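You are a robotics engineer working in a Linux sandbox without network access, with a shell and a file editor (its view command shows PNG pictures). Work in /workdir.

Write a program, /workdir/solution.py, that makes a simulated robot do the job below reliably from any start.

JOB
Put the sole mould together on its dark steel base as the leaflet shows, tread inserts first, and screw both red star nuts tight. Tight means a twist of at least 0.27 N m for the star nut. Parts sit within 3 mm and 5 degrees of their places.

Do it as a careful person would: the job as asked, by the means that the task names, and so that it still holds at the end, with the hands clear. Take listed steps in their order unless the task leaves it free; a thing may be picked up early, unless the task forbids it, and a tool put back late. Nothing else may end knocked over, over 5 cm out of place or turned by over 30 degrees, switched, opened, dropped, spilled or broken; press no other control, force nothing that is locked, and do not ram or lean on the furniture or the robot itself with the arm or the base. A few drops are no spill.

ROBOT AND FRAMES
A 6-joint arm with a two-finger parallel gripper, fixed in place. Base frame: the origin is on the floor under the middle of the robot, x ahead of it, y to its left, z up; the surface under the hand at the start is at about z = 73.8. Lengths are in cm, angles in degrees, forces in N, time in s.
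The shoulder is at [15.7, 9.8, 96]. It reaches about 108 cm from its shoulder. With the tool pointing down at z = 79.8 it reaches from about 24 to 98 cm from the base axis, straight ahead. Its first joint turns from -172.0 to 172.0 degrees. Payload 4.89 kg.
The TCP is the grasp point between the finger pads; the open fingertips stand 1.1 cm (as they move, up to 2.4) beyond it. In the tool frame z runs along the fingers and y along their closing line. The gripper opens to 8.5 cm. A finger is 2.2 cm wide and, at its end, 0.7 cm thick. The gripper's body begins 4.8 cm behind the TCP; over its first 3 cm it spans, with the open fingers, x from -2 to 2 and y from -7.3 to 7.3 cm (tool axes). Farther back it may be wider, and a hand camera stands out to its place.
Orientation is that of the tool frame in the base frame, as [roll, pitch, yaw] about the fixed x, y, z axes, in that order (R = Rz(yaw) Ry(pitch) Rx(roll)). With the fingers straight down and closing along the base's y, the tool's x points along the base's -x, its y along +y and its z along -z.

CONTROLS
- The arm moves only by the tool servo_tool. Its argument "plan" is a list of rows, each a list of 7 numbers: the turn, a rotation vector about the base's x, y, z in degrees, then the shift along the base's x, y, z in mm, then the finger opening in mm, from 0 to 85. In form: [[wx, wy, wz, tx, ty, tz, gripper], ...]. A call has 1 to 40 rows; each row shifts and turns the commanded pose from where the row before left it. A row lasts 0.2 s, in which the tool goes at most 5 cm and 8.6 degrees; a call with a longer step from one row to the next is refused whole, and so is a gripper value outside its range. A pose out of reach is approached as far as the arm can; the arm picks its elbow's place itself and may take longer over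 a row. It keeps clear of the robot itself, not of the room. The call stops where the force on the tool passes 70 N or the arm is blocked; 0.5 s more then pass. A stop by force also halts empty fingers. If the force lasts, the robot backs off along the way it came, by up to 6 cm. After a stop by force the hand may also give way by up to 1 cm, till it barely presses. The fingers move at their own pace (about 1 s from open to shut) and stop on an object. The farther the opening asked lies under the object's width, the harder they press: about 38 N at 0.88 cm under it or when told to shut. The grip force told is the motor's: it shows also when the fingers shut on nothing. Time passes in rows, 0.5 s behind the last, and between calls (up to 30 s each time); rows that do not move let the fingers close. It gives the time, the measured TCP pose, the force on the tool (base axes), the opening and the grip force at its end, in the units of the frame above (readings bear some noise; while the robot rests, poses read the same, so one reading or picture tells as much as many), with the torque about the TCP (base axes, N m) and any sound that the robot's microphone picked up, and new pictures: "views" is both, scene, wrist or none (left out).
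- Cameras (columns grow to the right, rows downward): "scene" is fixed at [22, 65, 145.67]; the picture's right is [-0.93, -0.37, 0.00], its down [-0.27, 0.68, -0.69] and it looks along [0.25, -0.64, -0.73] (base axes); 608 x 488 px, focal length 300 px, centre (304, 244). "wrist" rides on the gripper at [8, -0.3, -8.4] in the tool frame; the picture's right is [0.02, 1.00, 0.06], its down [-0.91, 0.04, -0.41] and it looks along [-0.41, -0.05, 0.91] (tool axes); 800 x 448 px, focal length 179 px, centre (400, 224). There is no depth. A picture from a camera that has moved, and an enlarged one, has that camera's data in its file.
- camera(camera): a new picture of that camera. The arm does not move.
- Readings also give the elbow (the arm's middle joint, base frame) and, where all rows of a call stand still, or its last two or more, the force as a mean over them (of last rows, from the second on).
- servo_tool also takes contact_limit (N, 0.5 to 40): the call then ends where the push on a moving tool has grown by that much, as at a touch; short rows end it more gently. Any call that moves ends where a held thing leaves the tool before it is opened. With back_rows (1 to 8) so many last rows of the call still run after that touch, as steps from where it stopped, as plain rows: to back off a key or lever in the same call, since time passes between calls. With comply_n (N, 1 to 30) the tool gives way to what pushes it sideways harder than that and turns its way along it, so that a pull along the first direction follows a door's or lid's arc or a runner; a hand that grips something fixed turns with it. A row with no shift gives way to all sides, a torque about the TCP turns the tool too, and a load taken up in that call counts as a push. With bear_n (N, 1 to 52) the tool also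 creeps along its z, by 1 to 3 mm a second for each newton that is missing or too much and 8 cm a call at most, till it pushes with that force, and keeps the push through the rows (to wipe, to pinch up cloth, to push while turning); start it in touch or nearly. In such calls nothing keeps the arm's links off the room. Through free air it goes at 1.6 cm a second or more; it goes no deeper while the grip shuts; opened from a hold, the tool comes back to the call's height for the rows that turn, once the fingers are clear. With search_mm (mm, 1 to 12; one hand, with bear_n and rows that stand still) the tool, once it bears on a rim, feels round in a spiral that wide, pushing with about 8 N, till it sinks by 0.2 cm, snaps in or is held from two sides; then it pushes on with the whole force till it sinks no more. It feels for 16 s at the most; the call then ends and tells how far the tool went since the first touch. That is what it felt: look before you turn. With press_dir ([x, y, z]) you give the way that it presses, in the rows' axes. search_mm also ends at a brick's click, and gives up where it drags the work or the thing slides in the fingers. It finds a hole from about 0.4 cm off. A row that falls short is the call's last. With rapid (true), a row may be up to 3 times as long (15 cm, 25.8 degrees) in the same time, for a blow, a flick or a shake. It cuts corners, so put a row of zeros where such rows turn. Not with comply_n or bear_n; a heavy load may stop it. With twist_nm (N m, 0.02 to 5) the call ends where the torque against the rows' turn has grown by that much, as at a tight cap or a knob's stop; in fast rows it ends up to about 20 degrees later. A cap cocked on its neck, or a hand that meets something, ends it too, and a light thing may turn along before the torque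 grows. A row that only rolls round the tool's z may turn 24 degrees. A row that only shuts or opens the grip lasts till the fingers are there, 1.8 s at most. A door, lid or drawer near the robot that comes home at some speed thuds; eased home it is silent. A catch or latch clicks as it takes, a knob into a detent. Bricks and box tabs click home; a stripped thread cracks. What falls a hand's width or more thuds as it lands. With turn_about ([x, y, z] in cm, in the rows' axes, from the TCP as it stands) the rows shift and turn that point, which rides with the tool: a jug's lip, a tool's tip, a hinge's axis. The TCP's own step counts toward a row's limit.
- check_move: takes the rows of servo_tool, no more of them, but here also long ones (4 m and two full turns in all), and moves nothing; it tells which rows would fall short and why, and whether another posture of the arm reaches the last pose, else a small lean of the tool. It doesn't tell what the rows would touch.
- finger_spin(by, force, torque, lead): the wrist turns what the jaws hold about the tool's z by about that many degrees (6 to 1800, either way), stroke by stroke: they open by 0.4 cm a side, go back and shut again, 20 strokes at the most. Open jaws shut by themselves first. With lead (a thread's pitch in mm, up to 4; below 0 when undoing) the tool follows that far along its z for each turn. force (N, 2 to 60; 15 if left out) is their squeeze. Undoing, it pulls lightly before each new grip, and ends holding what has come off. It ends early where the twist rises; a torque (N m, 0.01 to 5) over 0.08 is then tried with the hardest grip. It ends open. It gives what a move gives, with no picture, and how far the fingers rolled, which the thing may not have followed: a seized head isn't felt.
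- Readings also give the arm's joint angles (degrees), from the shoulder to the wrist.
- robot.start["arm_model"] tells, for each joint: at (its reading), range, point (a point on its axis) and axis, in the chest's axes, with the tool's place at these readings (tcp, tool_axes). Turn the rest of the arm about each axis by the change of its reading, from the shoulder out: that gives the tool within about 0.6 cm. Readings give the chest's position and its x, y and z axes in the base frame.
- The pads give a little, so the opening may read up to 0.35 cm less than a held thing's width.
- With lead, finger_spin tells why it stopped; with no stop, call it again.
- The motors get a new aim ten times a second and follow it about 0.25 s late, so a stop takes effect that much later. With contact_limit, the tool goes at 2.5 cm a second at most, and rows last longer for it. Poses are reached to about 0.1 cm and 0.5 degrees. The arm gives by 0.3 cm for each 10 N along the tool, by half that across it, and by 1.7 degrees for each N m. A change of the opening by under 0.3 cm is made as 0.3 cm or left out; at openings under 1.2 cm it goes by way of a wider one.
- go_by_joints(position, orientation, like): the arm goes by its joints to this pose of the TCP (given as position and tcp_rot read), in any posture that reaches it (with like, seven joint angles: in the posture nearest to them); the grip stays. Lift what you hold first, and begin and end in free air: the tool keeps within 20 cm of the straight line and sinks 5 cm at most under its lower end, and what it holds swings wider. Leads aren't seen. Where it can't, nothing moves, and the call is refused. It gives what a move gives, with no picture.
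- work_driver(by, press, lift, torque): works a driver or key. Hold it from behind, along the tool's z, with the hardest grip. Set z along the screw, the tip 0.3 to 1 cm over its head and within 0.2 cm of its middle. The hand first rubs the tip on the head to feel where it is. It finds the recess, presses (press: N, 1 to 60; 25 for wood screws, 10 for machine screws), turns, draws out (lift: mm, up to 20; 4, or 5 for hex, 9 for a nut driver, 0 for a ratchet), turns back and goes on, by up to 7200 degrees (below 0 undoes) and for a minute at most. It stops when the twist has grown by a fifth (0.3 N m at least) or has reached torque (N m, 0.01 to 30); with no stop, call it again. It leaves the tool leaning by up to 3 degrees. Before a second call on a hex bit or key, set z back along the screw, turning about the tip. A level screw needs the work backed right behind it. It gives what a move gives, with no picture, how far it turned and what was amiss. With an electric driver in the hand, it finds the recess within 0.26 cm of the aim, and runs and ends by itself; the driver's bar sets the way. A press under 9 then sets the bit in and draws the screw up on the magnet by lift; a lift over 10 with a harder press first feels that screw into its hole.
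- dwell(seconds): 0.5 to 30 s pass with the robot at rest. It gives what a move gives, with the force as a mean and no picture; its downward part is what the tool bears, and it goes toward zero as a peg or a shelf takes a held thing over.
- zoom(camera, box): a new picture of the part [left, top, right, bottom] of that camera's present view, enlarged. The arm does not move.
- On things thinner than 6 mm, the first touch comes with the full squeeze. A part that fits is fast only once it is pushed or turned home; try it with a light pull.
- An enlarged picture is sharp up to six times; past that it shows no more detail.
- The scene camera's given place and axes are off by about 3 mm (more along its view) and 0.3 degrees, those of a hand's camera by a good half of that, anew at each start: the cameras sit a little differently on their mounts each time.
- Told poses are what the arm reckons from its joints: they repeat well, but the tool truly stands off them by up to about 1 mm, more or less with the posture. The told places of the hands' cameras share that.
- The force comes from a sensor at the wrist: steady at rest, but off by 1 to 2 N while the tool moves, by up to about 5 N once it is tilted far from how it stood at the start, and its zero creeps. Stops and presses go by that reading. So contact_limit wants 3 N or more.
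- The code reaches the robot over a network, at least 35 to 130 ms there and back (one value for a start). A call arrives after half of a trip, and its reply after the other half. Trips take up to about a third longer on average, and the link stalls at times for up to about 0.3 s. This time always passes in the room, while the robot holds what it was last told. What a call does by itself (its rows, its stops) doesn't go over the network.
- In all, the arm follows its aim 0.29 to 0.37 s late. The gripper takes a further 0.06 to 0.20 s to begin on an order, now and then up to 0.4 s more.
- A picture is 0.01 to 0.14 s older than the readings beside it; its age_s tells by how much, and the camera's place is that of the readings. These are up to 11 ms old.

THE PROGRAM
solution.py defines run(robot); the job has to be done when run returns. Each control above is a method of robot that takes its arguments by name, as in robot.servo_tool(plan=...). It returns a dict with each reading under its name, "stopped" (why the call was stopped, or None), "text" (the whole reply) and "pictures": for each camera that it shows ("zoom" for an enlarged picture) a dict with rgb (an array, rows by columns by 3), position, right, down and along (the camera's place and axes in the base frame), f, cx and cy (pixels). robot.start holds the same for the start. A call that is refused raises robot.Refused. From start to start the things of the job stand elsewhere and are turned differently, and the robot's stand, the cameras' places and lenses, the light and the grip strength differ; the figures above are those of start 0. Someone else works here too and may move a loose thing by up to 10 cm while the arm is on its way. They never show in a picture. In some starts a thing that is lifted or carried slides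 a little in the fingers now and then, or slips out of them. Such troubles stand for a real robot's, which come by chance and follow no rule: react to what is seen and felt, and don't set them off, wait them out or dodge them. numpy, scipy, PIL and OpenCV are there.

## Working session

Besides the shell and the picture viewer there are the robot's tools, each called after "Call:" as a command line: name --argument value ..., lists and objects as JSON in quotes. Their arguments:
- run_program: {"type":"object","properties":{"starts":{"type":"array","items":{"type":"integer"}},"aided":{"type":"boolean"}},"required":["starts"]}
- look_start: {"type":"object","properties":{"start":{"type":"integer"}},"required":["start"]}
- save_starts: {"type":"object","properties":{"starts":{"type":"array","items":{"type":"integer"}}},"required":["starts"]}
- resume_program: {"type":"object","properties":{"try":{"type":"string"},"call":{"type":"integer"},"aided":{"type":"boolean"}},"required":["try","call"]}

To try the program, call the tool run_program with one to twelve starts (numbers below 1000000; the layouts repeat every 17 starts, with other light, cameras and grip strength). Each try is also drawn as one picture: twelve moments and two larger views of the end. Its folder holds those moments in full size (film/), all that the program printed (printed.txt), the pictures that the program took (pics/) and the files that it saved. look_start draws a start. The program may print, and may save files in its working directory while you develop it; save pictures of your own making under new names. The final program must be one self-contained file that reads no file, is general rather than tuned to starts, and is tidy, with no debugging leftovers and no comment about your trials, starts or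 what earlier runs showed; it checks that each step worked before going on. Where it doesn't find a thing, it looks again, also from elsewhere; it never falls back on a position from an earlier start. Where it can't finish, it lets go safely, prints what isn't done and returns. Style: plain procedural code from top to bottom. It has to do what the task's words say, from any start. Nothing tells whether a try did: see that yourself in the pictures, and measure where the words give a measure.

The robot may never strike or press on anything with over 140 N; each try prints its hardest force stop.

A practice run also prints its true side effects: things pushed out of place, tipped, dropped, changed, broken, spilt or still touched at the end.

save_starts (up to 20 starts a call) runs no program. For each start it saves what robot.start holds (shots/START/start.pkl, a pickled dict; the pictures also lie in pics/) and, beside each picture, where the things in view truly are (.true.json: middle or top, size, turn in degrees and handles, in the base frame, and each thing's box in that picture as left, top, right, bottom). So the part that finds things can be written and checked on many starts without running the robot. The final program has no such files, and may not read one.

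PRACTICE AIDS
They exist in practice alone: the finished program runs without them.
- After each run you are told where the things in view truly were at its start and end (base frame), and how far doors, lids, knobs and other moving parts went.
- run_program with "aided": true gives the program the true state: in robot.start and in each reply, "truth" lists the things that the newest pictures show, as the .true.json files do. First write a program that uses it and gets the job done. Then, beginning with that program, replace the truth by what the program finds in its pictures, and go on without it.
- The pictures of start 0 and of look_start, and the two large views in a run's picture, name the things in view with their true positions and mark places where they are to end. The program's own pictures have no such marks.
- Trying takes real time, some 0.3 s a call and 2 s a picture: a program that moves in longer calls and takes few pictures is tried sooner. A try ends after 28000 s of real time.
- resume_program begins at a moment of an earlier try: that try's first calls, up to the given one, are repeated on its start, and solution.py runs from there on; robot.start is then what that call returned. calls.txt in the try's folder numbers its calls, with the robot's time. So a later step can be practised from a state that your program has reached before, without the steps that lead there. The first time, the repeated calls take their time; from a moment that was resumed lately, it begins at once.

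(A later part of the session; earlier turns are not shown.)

```bash
cd /workdir && wc -l src/*.py solution.py && cat src/00_head.py src/10_parts.py src/20_arm.py
```

```text
   109 src/00_head.py
   154 src/10_parts.py
   129 src/20_arm.py
   251 src/30_eye.py
   355 src/40_find.py
   290 src/50_plan.py
   152 src/60_look.py
   314 src/70_act.py
    50 src/80_run.py
  1776 solution.py
  3580 total
"""Assemble the sole mould on its base and tighten both star nuts.

Lengths are in mm, angles in degrees and forces in N. A pose is a 4 x 4 matrix in
the robot's base frame. Parts are found by matching their edges in pictures of the
wrist camera, which is first calibrated on the mould's base.
"""
from contextlib import suppress
from functools import lru_cache
from itertools import product
from types import SimpleNamespace as Record

import cv2
import numpy as np
from scipy import ndimage
from scipy.spatial.transform import Rotation


class Trouble(Exception):
    """A step did not work out."""


# ---------------------------------------------------------------- geometry

UP = np.array([0.0, 0.0, 1.0])


def pose(x=0.0, y=0.0, z=0.0, yaw=0.0, pitch=0.0, roll=0.0):
    a, b, c = np.cos(np.radians([yaw, pitch, roll]))
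    p, q, r = np.sin(np.radians([yaw, pitch, roll]))
    return np.array([[a * b, a * q * r - p * c, a * q * c + p * r, x],
                     [p * b, p * q * r + a * c, p * q * c - a * r, y],
                     [-q, b * r, b * c, z],
                     [0, 0, 0, 1]])


def nudge(step):
    """The pose made of a shift and a rotation vector."""
    T = pose(*step[:3])
    T[:3, :3] = Rotation.from_rotvec(step[3:], degrees=True).as_matrix()
    return T


def inverse(T):
    return np.linalg.inv(T)


def apply(T, points):
    return np.asarray(points, float) @ T[:3, :3].T + T[:3, 3]


def raised(T, height):
    T = T.copy()
    T[2, 3] += height
    return T


def turn_between(A, B):
    return Rotation.from_matrix(B[:3, :3] @ A[:3, :3].T).as_rotvec(degrees=True)


def length(v):
    return np.linalg.norm(v, axis=-1)


def unit(v):
    return v / (length(v)[..., None] + 1e-12)


def wrap(angle, period=360):
    return (angle + period / 2) % period - period / 2


def heading(v):
    return np.degrees(np.arctan2(v[1], v[0]))


def tilt_of(T):
    return np.degrees(np.arccos(np.clip(T[2, 2], -1, 1)))


def at_height(points, z):
    return np.c_[points, np.full(len(points), float(z))]


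def circle(radius, x=0.0, y=0.0, n=36):
    a = np.arange(n) * 2 * np.pi / n
    return np.c_[x + radius * np.cos(a), y + radius * np.sin(a)]


def oblong(x, y, cut=0.5):
    """A rectangle with these half sizes and with its corners cut off."""
    half = np.array([(x, cut - y), (x, y - cut), (x - cut, y), (cut - x, y)], float)
    return np.vstack([half, -half])


def resample(outline, n):
    """n evenly spaced points on a closed outline, and its direction at each."""
    sides = np.roll(outline, -1, 0) - outline
    ends = np.cumsum(length(sides))
    along = (np.arange(n) + 0.5) * ends[-1] / n
    i = np.searchsorted(ends, along)
    return outline[i] + sides[i] + unit(sides[i]) * (along - ends[i])[:, None], unit(sides[i])


def corners(box):
    """The corners of a box that is given by its ranges along x, y and z."""
    return np.array(list(product(*box)), float)


# ---------------------------------------------------------------- the things

def shape(tiers, rings=(), colour="any", count=1, period=360, rests=(0,), mark=None):
    """A thing's model.

    tiers are prisms (outline, bottom, top, chamfer), the widest first; rings are holes
    or marks (x, y, z, radius, goes through). The thing looks the same after a turn by
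    period about its z (0: after any turn). rests are the pitches at which it can lie.
    mark is a patch (x, y, half width) that is patterned on top and blank underneath.
    """
    solids = []
    for outline, low, high, chamfer in tiers:
        outline = np.array(outline, float)
        if cv2.contourArea(outline.astype(np.float32), oriented=True) < 0:
            outline = outline[::-1]
        corner = outline.min(0) - 2
        mask = np.zeros(((outline.max(0) + 2 - corner) * 5).astype(int)[::-1], np.uint8)
        cv2.fillPoly(mask, [((outline - corner) * 5).round().astype(np.int32)], 1)
        perimeter = cv2.arcLength(outline.astype(np.float32), True)
        rim, along = resample(outline, int(5.5 * perimeter ** 0.5))
        solids.append(Record(outline=outline, low=low, high=high, chamfer=chamfer, rim=rim,
                             along=along, corner=corner, mask=cv2.erode(mask, None, iterations=2),
                             points=np.vstack([at_height(rim, low), at_height(rim, high)])))
    body = solids[0]
    area = cv2.moments(body.outline.astype(np.float32))
    middle = np.array([area["m10"], area["m01"]]) / area["m00"]
    return Record(tiers=solids, body=body, rings=rings, colour=colour, count=count, period=period,
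                  rests=rests, mark=mark, middle=np.r_[middle, (body.low + body.high) / 2],
                  radius=length(body.outline - middle).max(),
                  points=np.vstack([tier.points for tier in solids]))


HEEL = [(-26.9, 21), (-41.5, 21.5), (-54, 21.2), (-64.4, 19.7), (-72.2, 16.2), (-77.6, 11.5),
        (-80.5, 6), (-81.4, 0), (-80.7, -5.4), (-78.1, -10.5), (-73, -15.5), (-65.8, -19.3),
        (-55.6, -21), (-41.6, -21.7), (-26.9, -22.4)]
WAIST = [(-25.1, 21.2), (-13.9, 20.8), (0.4, 22.8), (12.9, 25.3), (24.9, 27.9), (33.2, 29),
         (33.2, -29.2), (21.5, -29.1), (5.7, -27.2), (-6.7, -24.9), (-18, -23.6), (-25.1, -22.9)]
TOE = [(35, 29.3), (48.5, 28.8), (59.2, 26.5), (67.9, 22.3), (75.5, 16.8), (80.1, 10.3),
       (81.9, 3.4), (81, -4.1), (78, -10), (70.2, -17.9), (60.8, -23.2), (47.5, -26.9), (35, -28.6)]
ORANGE = [(-98, 1.1), (-98, 52), (-96.8, 54.8), (-94, 55.9), (94, 55.9), (96.8, 54.8),
          (98, 52), (98, 1.1), (83.1, 1.1), (82.4, 10), (77.1, 17.8), (69.7, 23.8),
          (60.2, 28.4), (49, 30.8), (36.9, 31.5), (24.6, 29.9), (0.2, 24.9), (-13.2, 23),
          (-40.5, 23.4), (-53.7, 23.2), (-65.2, 21.8), (-73.7, 18), (-79.8, 12.8), (-82.4, 8),
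          (-83.1, 1.1)]
GREEN = [(-98, -1.1), (-98, -52), (-96.8, -54.8), (-94, -55.9), (94, -55.9), (96.8, -54.8),
         (98, -52), (98, -1.1), (82.6, -1.1), (82.1, -4.4), (78.1, -12.2), (71.3, -19.1),
         (61.4, -24.8), (47.8, -28.5), (33.7, -30.3), (19.8, -30.6), (-19.1, -25), (-31.5, -24.1),
         (-56, -22.9), (-67, -21.1), (-74.9, -17), (-80.5, -11.6), (-82.6, -7.5), (-83.2, -1.1)]
STAR = [(13 * np.cos(a) + 7 * np.cos(a + b), 13 * np.sin(a) + 7 * np.sin(a + b))
        for a in np.radians(range(30, 360, 60)) for b in np.radians(np.arange(-98, 98, 19.6))]
PIN_PLACES = [(-70, 44), (70, 44), (-70, -44), (70, -44)]
STUD_PLACES = [(-111, 0), (111, 0)]
VENT_PLACES = [(-52, 0), (52, 0)]
DOWELS = [(-68, 4), (-40, 2.8), (-16, 4), (24, 2.8), (46, 4), (68, 2.8)]
RACK_SLOTS = (-75, -25, 25, 75)
BASE_HEIGHT = 24

# Hue, its tolerance, and the least and greatest saturation.
COLOURS = {"red": (1, 18, 0.33, 1), "copper": (21, 17, 0.33, 1), "brass": (46, 23, 0.23, 1),
           "blue": (220, 25, 0.2, 1), "steel": (0, 180, 0, 0.3), "any": (0, 180, 0, 1)}

SHAPES = {
    "base": shape([(oblong(135, 65, 3), -BASE_HEIGHT, 0, 1)]
                  + [(circle(r, x, n=12), 0, 7, 1.2) for x, r in DOWELS]
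                  + [(circle(5, *p, n=18), 0, 40, 1) for p in STUD_PLACES]
                  + [(oblong(12, 12) + (x, 0), -BASE_HEIGHT, -18, 2) for x in (-146, 146)],
                  [(*p, -1, 6.3, False) for p in PIN_PLACES]
                  + [(112, y, 0.2, 6, False) for y in (-44, 44)]),
    "leaflet": shape([(oblong(210, 150) + (0, 150), -3, 0, 0),
                      (oblong(200.5, 43.5) + (0, 51.2), 0, 0.1, 0),
                      (oblong(59, 28.2) + (126, 45.3), 0, 0.1, 0)]),
    "top plate": shape([(oblong(127.2, 56, 39), 0, 8, 0.9), (oblong(31.5, 14.1, 3), 8, 24, 1.2)],
                       [(*p, 7.6, 7.1, True) for p in PIN_PLACES]
                       + [(*p, 7.6, 6.2, True) for p in STUD_PLACES]
                       + [(*p, 7.6, 3.5, True) for p in VENT_PLACES]
                       + [(0, 0, 23.4, 6.4, False)], "steel", period=180),
    "rack": shape([(oblong(100, 18, 2), 0, 26, 0.8)], [(25, 0, 25.5, 3.8, False)], count=2),
    "orange wall": shape([(ORANGE, 0, 14, 0.5)],
                         [(-70, 44, 13.7, 6.8, True), (70, 44, 13.7, 6.8, True),
                          (88, 44, 14.1, 6, False)], "steel"),
    "green wall": shape([(GREEN, 0, 14, 0.5)],
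                        [(-70, -44, 13.7, 6.8, True), (70, -44, 13.7, 6.8, True),
                         (88, -44, 14.1, 6, False)], "steel"),
    "heel insert": shape([(HEEL, 0, 9.2, 0.4)], [(-68, 0, 9, 4.7, True), (-40, 0, 9, 3.5, True)],
                         "brass", rests=(0, 90, 180), mark=(-54, 0, 5.5)),
    "waist insert": shape([(WAIST, 0, 9, 0.4)],
                          [(x, 0, 8.7, r, True) for x, r in ((-16, 4.7), (4, 8.7), (24, 3.5))],
                          "brass", rests=(0, 90, 180)),
    "toe insert": shape([(TOE, 0, 9.2, 0.4)], [(46, 0, 9, 4.7, True), (68, 0, 9, 3.5, True)],
                        "brass", rests=(0, -90, 180), mark=(54, 14, 5.5)),
    "star nut": shape([(STAR, 9, 21, 1), (circle(10), 0, 9, 0)], [(0, 0, 20.5, 5.4, True)],
                      "red", count=2, period=60, rests=(0, 90, 180)),
    "collar": shape([(circle(14), 0, 9, 0.2)], [(0, 0, 8.8, 5.7, True)],
                    "steel", count=2, period=0, rests=(0, 90)),
    "sprue bush": shape([(circle(12), 21, 32, 1), (circle(6), 0, 21, 0)], [(0, 0, 32, 3.5, False)],
                        "brass", period=0, rests=(0, 74, 90, 180)),
    "size slug": shape([(circle(8), 0, 13, 0.6)], [],
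                       "copper", period=0, rests=(0, 90, 180), mark=(0, 0, 4)),
    "vent pin": shape([(circle(7), 8, 20, 1.2), (circle(3, n=18), 0, 8, 0)], [],
                      "blue", count=2, period=0, rests=(0, 90, 180)),
    "guide pin": shape([(circle(6), 2.5, 50, 2.5), (circle(3.6), 0, 2.5, 0)],
                       [(0, 0, 50, 3.5, False)], "steel", count=4, period=0, rests=(90, 0)),
}

# The places of the parts on the base, in the order of the leaflet's steps.
SEATS = {
    "waist insert": [(0, 0, 0)],
    "heel insert": [(0, 0, 0)],
    "toe insert": [(0, 0, 0)],
    "size slug": [(4, 0, 0)],
    "guide pin": [(*p, -18) for p in PIN_PLACES],
    "orange wall": [(0, 0, 0)],
    "green wall": [(0, 0, 0)],
    "top plate": [(0, 0, 14)],
    "vent pin": [(*p, 14) for p in VENT_PLACES],
    "sprue bush": [(0, 0, 17)],
    "collar": [(*p, 22) for p in STUD_PLACES],
    "star nut": [(*p, 31) for p in STUD_PLACES],
}


def make_thing(kind, T):
    """A thing at a pose. Its score, from 0 to 1, tells how well it was last seen there."""
    return Record(kind=kind, shape=SHAPES[kind], pose=T, score=0.0, placed=False,
                  drags=0, failed_grips=[])


def changed(record, **changes):
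    return Record(**{**vars(record), **changes})


def put(thing, T):
    """A copy of the thing at another pose."""
    return changed(thing, pose=T)


def centre(thing):
    return apply(thing.pose, thing.shape.middle)


def distance_to(thing, T):
    """How far the thing stands off the pose T, leaving aside turns that do not change it."""
    period = thing.shape.period
    points = thing.shape.points if period > 60 else thing.shape.points * UP
    return min(length(apply(thing.pose, points) - apply(T @ pose(yaw=yaw), points)).max()
               for yaw in range(0, 360, period or 360))


def within(tier, points):
    """Which points, in the thing's own frame, lie inside the tier's outline."""
    cell = np.clip((points[..., :2] - tier.corner) * 5, 0, np.array(tier.mask.shape[::-1]) - 1)
    return tier.mask[cell[..., 1].astype(int), cell[..., 0].astype(int)] > 0


# ---------------------------------------------------------------- the arm

SHOULDER = np.array([60, 0, 960])    # where the first two joints' axes meet
WRIST = np.array([0, 0, -242])       # where the last two meet, in the tool frame
OFFSET = 134                         # how far the wrist stands out of the arm's plane
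DOWN = pose(pitch=180)               # fingers straight down, camera on the robot's side

arm = Record(robot=None, reply=None, at=None, aim=None, grip=85.0, held=None, hold=None)


def note(reply):
    arm.reply = reply
    arm.at = pose(*np.multiply(reply["position"], 10), *reply["tcp_rot"][::-1])
    return reply


def tool(x, y, z, yaw=0.0, lean=0.0, roll=0.0):
    """A tool pose; lean turns it about the fingers' closing line."""
    return pose(x, y, z, yaw, lean, roll) @ DOWN


def first_joint(T):
    wrist = apply(T, WRIST)[:2] - SHOULDER[:2]
    return heading(wrist) - np.degrees(np.arcsin(min(1, OFFSET / length(wrist))))


def forearm_end(T):
    """Both ends of the link between the forearm and the wrist, for a tool pose."""
    sideways = pose(yaw=first_joint(T))[:3, 1]
    outer = apply(T, WRIST) + 100 * unit(np.cross(sideways, T[:3, 2]))
    return outer - OFFSET * sideways, outer


def reachable(T):
    stretch = forearm_end(T)[0] - SHOULDER
    return length(stretch) < 808 and length(stretch[:2]) > 165


def within_reach(T):
    """The pose, shifted towards the middle of the arm's range until the arm gets there."""
    out = T[:2, 3] - SHOULDER[:2]
    for radius in np.linspace(length(out), 550, 100):
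        shifted = pose(*unit(out) * radius - out) @ T
        if reachable(shifted):
            break
    return shifted


def coordinates(T):
    """The arguments of tool() for a pose, with the yaw in the wrist's range."""
    yaw, lean, roll = Rotation.from_matrix((T @ DOWN)[:3, :3]).as_euler("ZYX", degrees=True)
    middle = first_joint(T)
    return np.r_[T[:3, 3], middle + wrap(yaw - middle), lean, roll]


def between(A, B, step):
    """Tool poses on the straight way from A to B, at most step mm apart."""
    a, b = coordinates(A), coordinates(B)
    n = int(max(length((b - a)[:3]) / step, length((b - a)[3:]) / 7.5)) + 1
    return [tool(*c) for c in np.linspace(a, b, n + 1)]


def move(*goals, step=30, rest=1, **options):
    """Go straight from pose to pose, step mm a row, then rest some rows. False if stopped."""
    aims = [arm.aim]
    for goal in goals:
        if not np.allclose(goal, aims[-1]):
            aims += between(aims[-1], goal, step)[1:]
    aims += [goals[-1]] * max(rest, len(aims) == 1)
    rows = [np.r_[turn_between(A, B), (B - A)[:3, 3], arm.grip].tolist()
            for A, B in zip(aims, aims[1:])]
    for i in range(0, len(rows), 40):
        if note(arm.robot.servo_tool(plan=rows[i:i + 40], **options))["stopped"]:
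            arm.aim = arm.at.copy()
            return False
    drifted = rest >= 3 and length((arm.at - aims[-1])[:3, 3]) > 1.2
    arm.aim = arm.at.copy() if drifted else aims[-1]
    return True


def bear(force, shift=(0, 0, 0), **options):
    """Push straight down with this force, and keep pushing through a shift."""
    n = int(length(shift) / 4)
    slide = [0, 0, 0, *np.divide(shift, n or 1).tolist(), arm.grip]
    plan = [[0, 0, 0, 0, 0, 0, arm.grip]] * 3 + [slide] * n
    note(arm.robot.servo_tool(plan=plan, bear_n=force, press_dir=[0, 0, -1], **options))
    arm.aim = arm.at.copy()


def settle(goal, tolerance):
    """Go gently to a pose nearby, and take out the error that the joints leave."""
    aim = goal
    for _ in range(5):
        if not move(aim, step=5, rest=int(aim is goal), contact_limit=12):
            move(raised(arm.aim, 15), step=8, rest=3)
            raise Trouble("the hand met something that was not seen")
        error = (goal - arm.at)[:3, 3]
        if length(error * (1, 1, 0.5)) < tolerance:
            break
        aim = pose(*0.8 * error) @ arm.aim


def set_grip(width):
    arm.grip = float(np.clip(width, 0, 85))
    note(arm.robot.servo_tool(plan=[[0, 0, 0, 0, 0, 0, arm.grip]]))


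def opening():
    return 10 * arm.reply["gripper_width"]


def holding():
    return opening() > arm.grip + 4


def fingertip(width):
    """How far the fingertips stand beyond the TCP at this opening."""
    return np.sqrt(55 ** 2 - (width / 2 - 6.2) ** 2) - 31.2


def finger_boxes(width):
    """Boxes round both fingers, in the tool frame."""
    half, tip = width / 2, fingertip(width)
    boxes = [((-11, 11), (half, half + 7.5), (tip - 38, tip)),
             ((-9, 9), (half + 2, half + 12), (tip - 38, tip - 17)),
             ((-14, 14), (half + 2, half + 24), (tip - 52, tip - 38)),
             ((-20, 20), (half + 2, half / 2 + 52), (-78, tip - 52))]
    return boxes + [(x, (-y[1], -y[0]), z) for x, y, z in boxes]
```

```bash
cd /workdir && cat src/30_eye.py
```

```text
# ---------------------------------------------------------------- seeing

eye = Record(mount=None, f=None, size=None, error=np.eye(4))
RESTING = (5, 5, 1.0, 0.1, 0.1, 5)    # how far each coordinate of a fitted pose may stray
LOOSE = (3, 3, 3, 10, 10, 10)
GLARE = 243                           # brightness from which colours are washed out
MARGIN = 160                          # room round a plan for the largest pattern


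def camera_pose(picture):
    T = np.eye(4)
    axes = np.transpose([picture[k] for k in ("right", "down", "along")])
    T[:3, :3] = Rotation.from_matrix(axes).as_matrix()
    T[:3, 3] = np.multiply(picture["position"], 10)
    return T


def lens(view):
    """The calibrated pose of the camera that took a view."""
    return view.told @ eye.error


def project(view, points):
    q = apply(inverse(lens(view)), points)
    return q[:, :2] / np.maximum(q[:, 2:], 1) * view.f + view.centre


def sample(image, pixels):
    pixels = pixels.astype(np.float32).reshape(len(pixels), -1, 2)
    return cv2.remap(image, pixels, None, cv2.INTER_LINEAR)


def make_view(picture):
    """A picture with its camera, its grain, and a mask of what the hand leaves free."""
    view = Record(rgb=picture["rgb"], told=camera_pose(picture), f=picture["f"], tool=arm.at,
                  centre=np.array([picture["cx"], picture["cy"]]) - 0.5)
    free = np.full(view.rgb.shape[:2], 255, np.uint8)
    for box in finger_boxes(opening()):
        hull = cv2.convexHull(project(view, apply(arm.at, corners(box))).astype(np.int32))
        cv2.fillConvexPoly(free, hull, 0)
    view.free = cv2.erode(free, None, iterations=4, borderValue=0)
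    slope = ndimage.gaussian_filter(view.rgb.astype(np.float32), (1.3, 0.8, 0), (0, 1, 0))
    view.grain = max(0.5, float(np.median(length(slope[::3, ::3]))))
    return view


def look(points):
    """An enlarged wrist picture that takes in these points."""
    q = apply(inverse(arm.at @ eye.mount), points)
    pixels = np.clip(q[:, :2] / np.maximum(q[:, 2:], 1) * eye.f + eye.size / 2, 0, eye.size)
    half = eye.size / 2 * np.clip((np.ptp(pixels, axis=0) / eye.size).max(), 1 / 6, 1)
    middle = np.clip((pixels.min(0) + pixels.max(0)) / 2, half, eye.size - half)
    box = np.r_[middle - half, middle + half].round().astype(int).tolist()
    return make_view(arm.robot.zoom(camera="wrist", box=box)["pictures"]["zoom"])


def in_view(view, points):
    return sample(view.free, project(view, points))[:, 0] == 255


def hidden(points, origin, things):
    """Which of the points the things hide from a camera at origin."""
    result = np.zeros(len(points), bool)
    for thing in things:
        into = inverse(thing.pose)
        p = apply(into, points)
        ray = unit(apply(into, origin) - p) + 1e-9
        for tier in thing.shape.tiers:
            a = (np.r_[tier.outline.min(0), tier.low] - p) / ray
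            b = (np.r_[tier.outline.max(0), tier.high - tier.chamfer] - p) / ray
            near, far = np.maximum(np.minimum(a, b).max(1), 0.8), np.maximum(a, b).min(1)
            hit = np.flatnonzero(near < far)
            if len(hit):
                along = np.linspace(near[hit], far[hit], 9)[..., None]
                result[hit] |= within(tier, p[hit] + along * ray[hit]).any(0)
    return result


def model_edges(thing, view):
    """Points on the thing's edges that the view should show, and their directions."""
    origin = lens(view)[:3, 3]
    e = apply(inverse(thing.pose), origin)
    edges = []
    for tier in thing.shape.tiers:
        p, t = tier.rim, tier.along
        out = np.c_[t[:, 1], -t[:, 0]]
        side = ((e[:2] - p) * out).sum(1)
        facing = side > 0
        bevel = facing | (side + e[2] - tier.high > 0)
        for keep, rim, z in ((bevel, p, tier.high - tier.chamfer),
                             (~bevel & (e[2] > tier.high), p - out * tier.chamfer, tier.high),
                             (facing | (e[2] < tier.low), p, tier.low)):
            edges.append(np.c_[at_height(rim, z), at_height(t, 0)][keep])
        for i in np.flatnonzero(facing != np.roll(facing, 1)):
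            x, y = p[i] if abs(side[i]) < abs(side[i - 1]) else p[i - 1]
            edges += [[(x, y, z, 0, 0, 1)]
                      for z in np.arange(tier.low + 1, tier.high - tier.chamfer - 0.5, 1.5)]
    for x, y, z, radius, through in thing.shape.rings:
        if e[2] > z or through and e[2] < 0:
            p, t = resample(circle(radius, x, y), 24)
            edges.append(np.c_[at_height(p, z if e[2] > z else 0.3), at_height(t, 0)])
    edges = np.vstack(edges)
    points = apply(thing.pose, edges[:, :3])
    keep = in_view(view, points) & ~hidden(points, origin, [thing])
    return points[keep], edges[keep, 3:] @ thing.pose[:3, :3].T


def nearest_edges(view, points, directions, span):
    """Search span mm to both sides of each model edge for the picture's edge.

    Gives the offsets in mm, the way in which each is measured, and which were found.
    """
    camera = lens(view)
    q = apply(inverse(camera), points)
    pixels = project(view, points)
    along = unit(project(view, points + 0.1 * directions) - pixels)
    across = np.c_[along[:, 1], -along[:, 0]]
    way = np.c_[across, -(across * q[:, :2]).sum(1) / q[:, 2]] * view.f / q[:, 2:]
    scale = length(way)
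    width = np.maximum(span * scale, 1.5)[:, None]
    steps = np.arange(-int(width.max()) - 7, int(width.max()) + 7.1, 0.5)
    line = pixels[:, None] + steps[:, None] * across[:, None]
    profile = np.mean([sample(view.rgb, line + k * along[:, None]) for k in (-1.5, 0, 1.5)], 0)
    slope = 2 * length(ndimage.gaussian_filter1d(profile, 1.6, axis=1, order=1))
    peak = (slope >= np.roll(slope, 1, 1)) & (slope > np.roll(slope, -1, 1))
    peak &= slope - ndimage.grey_opening(slope, (1, 13)) > 2.5 * view.grain    # not a soft shadow
    peak &= (abs(steps) <= width) & (sample(view.free, line) > 0)
    merit = peak * np.minimum(slope, 30 * view.grain) ** 0.5 * np.exp(-(steps / width) ** 2)
    k, i = merit.argmax(1), np.arange(len(points))
    a, b, c = slope[i, k - 1], slope[i, k], slope[i, k + 1]
    offset = steps[k] + 0.25 * np.clip((a - c) / (a - 2 * b + c - 1e-9), -1, 1)
    return offset / scale, unit(way) @ camera[:3, :3].T, merit[i, k] > 0


def leverage(frame, points, ways):
    """How far each point goes along its way for small shifts and turns of a frame."""
    ways = ways @ frame[:3, :3]
    return np.c_[ways, np.radians(np.cross(apply(inverse(frame), points), ways))]


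def fit(thing, views, stray, others=(), span=2.5, frame=np.eye(4), calibrate=False):
    """The thing at the pose where its edges fit the views best.

    stray tells how far it may shift along and turn about the frame's axes. Its score is
    the share of its edges that were found; the others may hide about half of them. With
    calibrate, the camera's place on the hand is fitted as well.
    """
    thing = put(thing, thing.pose)
    stray = np.r_[stray, (2, 2, 2, 0.3, 0.3, 0.3) if calibrate else ()]
    total = np.zeros(len(stray))
    slacks = [max(1, length(lens(view)[:3, 3] - centre(thing)) / 230) for view in views]
    for reach in np.r_[span, np.geomspace(span, 0.6, 5)]:
        pivot = frame.copy()
        pivot[:3, 3] = centre(thing)
        table, whole = [], 0
        for view, slack in zip(views, slacks):
            points, directions = model_edges(thing, view)
            shown = ~hidden(points, lens(view)[:3, 3], others)
            points, directions, whole = points[shown], directions[shown], whole + len(points)
            if len(points) >= 12:
                offsets, ways, found = nearest_edges(view, points, directions, reach * slack)
                table.append(np.c_[offsets, found, leverage(pivot, points, ways),
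                                   -leverage(lens(view), points, ways)] / slack)
        if not table:
            return changed(thing, score=0.0)
        table = np.vstack(table)
        offsets, found, rows = table[:, 0], table[:, 1] > 0, table[:, 2:2 + len(stray)]
        step = np.zeros(len(stray))
        for softness in (0.7, 0.4, 0.25, 0.25):
            weight = found / (1 + ((offsets - rows @ step) / (softness * reach)) ** 2)
            step = np.linalg.solve(rows.T * weight @ rows + np.diag(stray ** -2.0),
                                   rows.T @ (weight * offsets) - total * stray ** -2.0)
        total += step
        thing.pose = pivot @ nudge(step[:6]) @ inverse(pivot) @ thing.pose
        if calibrate:
            eye.error = eye.error @ nudge(step[6:])
        matched = found & (abs(offsets - rows @ step) < 0.5)
        thing.score = matched.sum() / max(len(matched), 0.45 * whole)
    return thing


def top_view(view, image, z, low, size):
    """An image of the view, mapped onto the level plane z at 1 mm a pixel."""
    square = np.array([(0, 0), (100, 0), (100, 100), (0, 100)]) + lens(view)[:2, 3]
    mapping = cv2.getPerspectiveTransform(project(view, at_height(square, z)).astype(np.float32),
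                                          (square - low).astype(np.float32))
    return cv2.warpPerspective(image, mapping, size)


def coloured(rgb, colour, margin=0.0):
    """Which pixels have this colour, saturated by a margin; glare turns brass and copper pale."""
    hue, saturation, value = cv2.split(cv2.cvtColor(rgb.astype(np.float32), cv2.COLOR_RGB2HSV))
    wanted, tolerance, least, most = COLOURS[colour]
    glare = (value > GLARE) & (hue < 90) & (colour in ("brass", "copper"))
    saturated = (saturation >= least + margin) & (saturation <= most)
    return (abs(wrap(hue - wanted)) <= tolerance) & saturated | glare


def make_plan(views, z, low, high):
    """The views merged on the level plane z: its colours, and its edges in 12 directions."""
    size = tuple((high - low).astype(int).tolist())
    x, y = np.meshgrid(*(np.arange(n, dtype=np.float32) for n in size), sparse=True)
    nearest = np.full(size[::-1], np.inf, np.float32)
    field = np.zeros(size[::-1], np.complex64)
    plan = Record(low=low, rgb=np.zeros((*size[::-1], 3), np.uint8), edges={})
    for view in views:
        foot = (lens(view)[:3, 3] - np.r_[low, z]).astype(np.float32)
        distance = (x - foot[0]) ** 2 + (y - foot[1]) ** 2 + foot[2] ** 2
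        free = cv2.erode(top_view(view, view.free, z, low, size), None) == 255
        take = free & (distance < nearest)
        smooth = cv2.GaussianBlur(view.rgb, (0, 0), max(0.8, 0.5 * view.f / foot[2]))
        flat = top_view(view, smooth, z, low, size)
        dx, dy = (cv2.Sobel(flat, cv2.CV_32F, *order)[take] for order in ((1, 0), (0, 1)))
        field[take] = ((dx + 1j * dy) ** 2).sum(1) / (8 * view.grain) ** 2
        nearest[take], plan.rgb[take] = distance[take], flat[take]
    strength = np.clip(np.sqrt(abs(field)) - 1.5, 0, 4.4)
    field /= abs(field) + 1e-6
    for k in range(12):
        agreement = np.clip(3 * (field * complex(np.exp(-2j * np.pi * k / 12))).real - 1.7, 0, 1)
        edges = cv2.dilate((strength * agreement + 0.5).astype(np.uint8), np.ones((2, 2)))
        edges = np.pad(edges, MARGIN)
        for i, j in product((0, 1), (0, 1)):
            plan.edges[k, i, j] = edges[i::2, j::2].copy()
    return plan


def match(plan, points, directions, yaws, colour="any", least=0.6):
    """Where a flat pattern of up to 63 edge points fits the plan: (x, y, yaw, share found)."""
    points = points @ (1, 1j)
    normals = np.angle(directions @ (1j, -1), deg=True)
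    allowed = coloured(plan.rgb[1::2, 1::2], colour).astype(np.uint8)
    allowed = cv2.dilate(allowed, None, iterations=5)
    rows, columns = allowed.shape
    best, best_yaw = np.zeros_like(allowed), np.zeros(allowed.shape)
    for yaw in yaws:
        total = np.zeros_like(best)
        turned = np.round(points * np.exp(1j * np.radians(yaw))) + MARGIN * (1 + 1j)
        for p, k in zip(turned, np.round((normals + yaw) / 15).astype(int) % 12):
            (top, i), (left, j) = divmod(int(p.imag), 2), divmod(int(p.real), 2)
            total += plan.edges[k, i, j][top:top + rows, left:left + columns]
        best_yaw[total > best] = yaw
        np.maximum(best, total, out=best)
    shares = best * allowed / np.float32(4 * len(points))
    places = []
    while len(places) < 60 and shares.max() > least:
        row, column = np.unravel_index(shares.argmax(), shares.shape)
        x, y = plan.low + (2 * column - 0.5, 2 * row - 0.5)
        places.append((x, y, best_yaw[row, column], shares.max()))
        cv2.circle(shares, (int(column), int(row)), 2, 0, -1)
    return places
```

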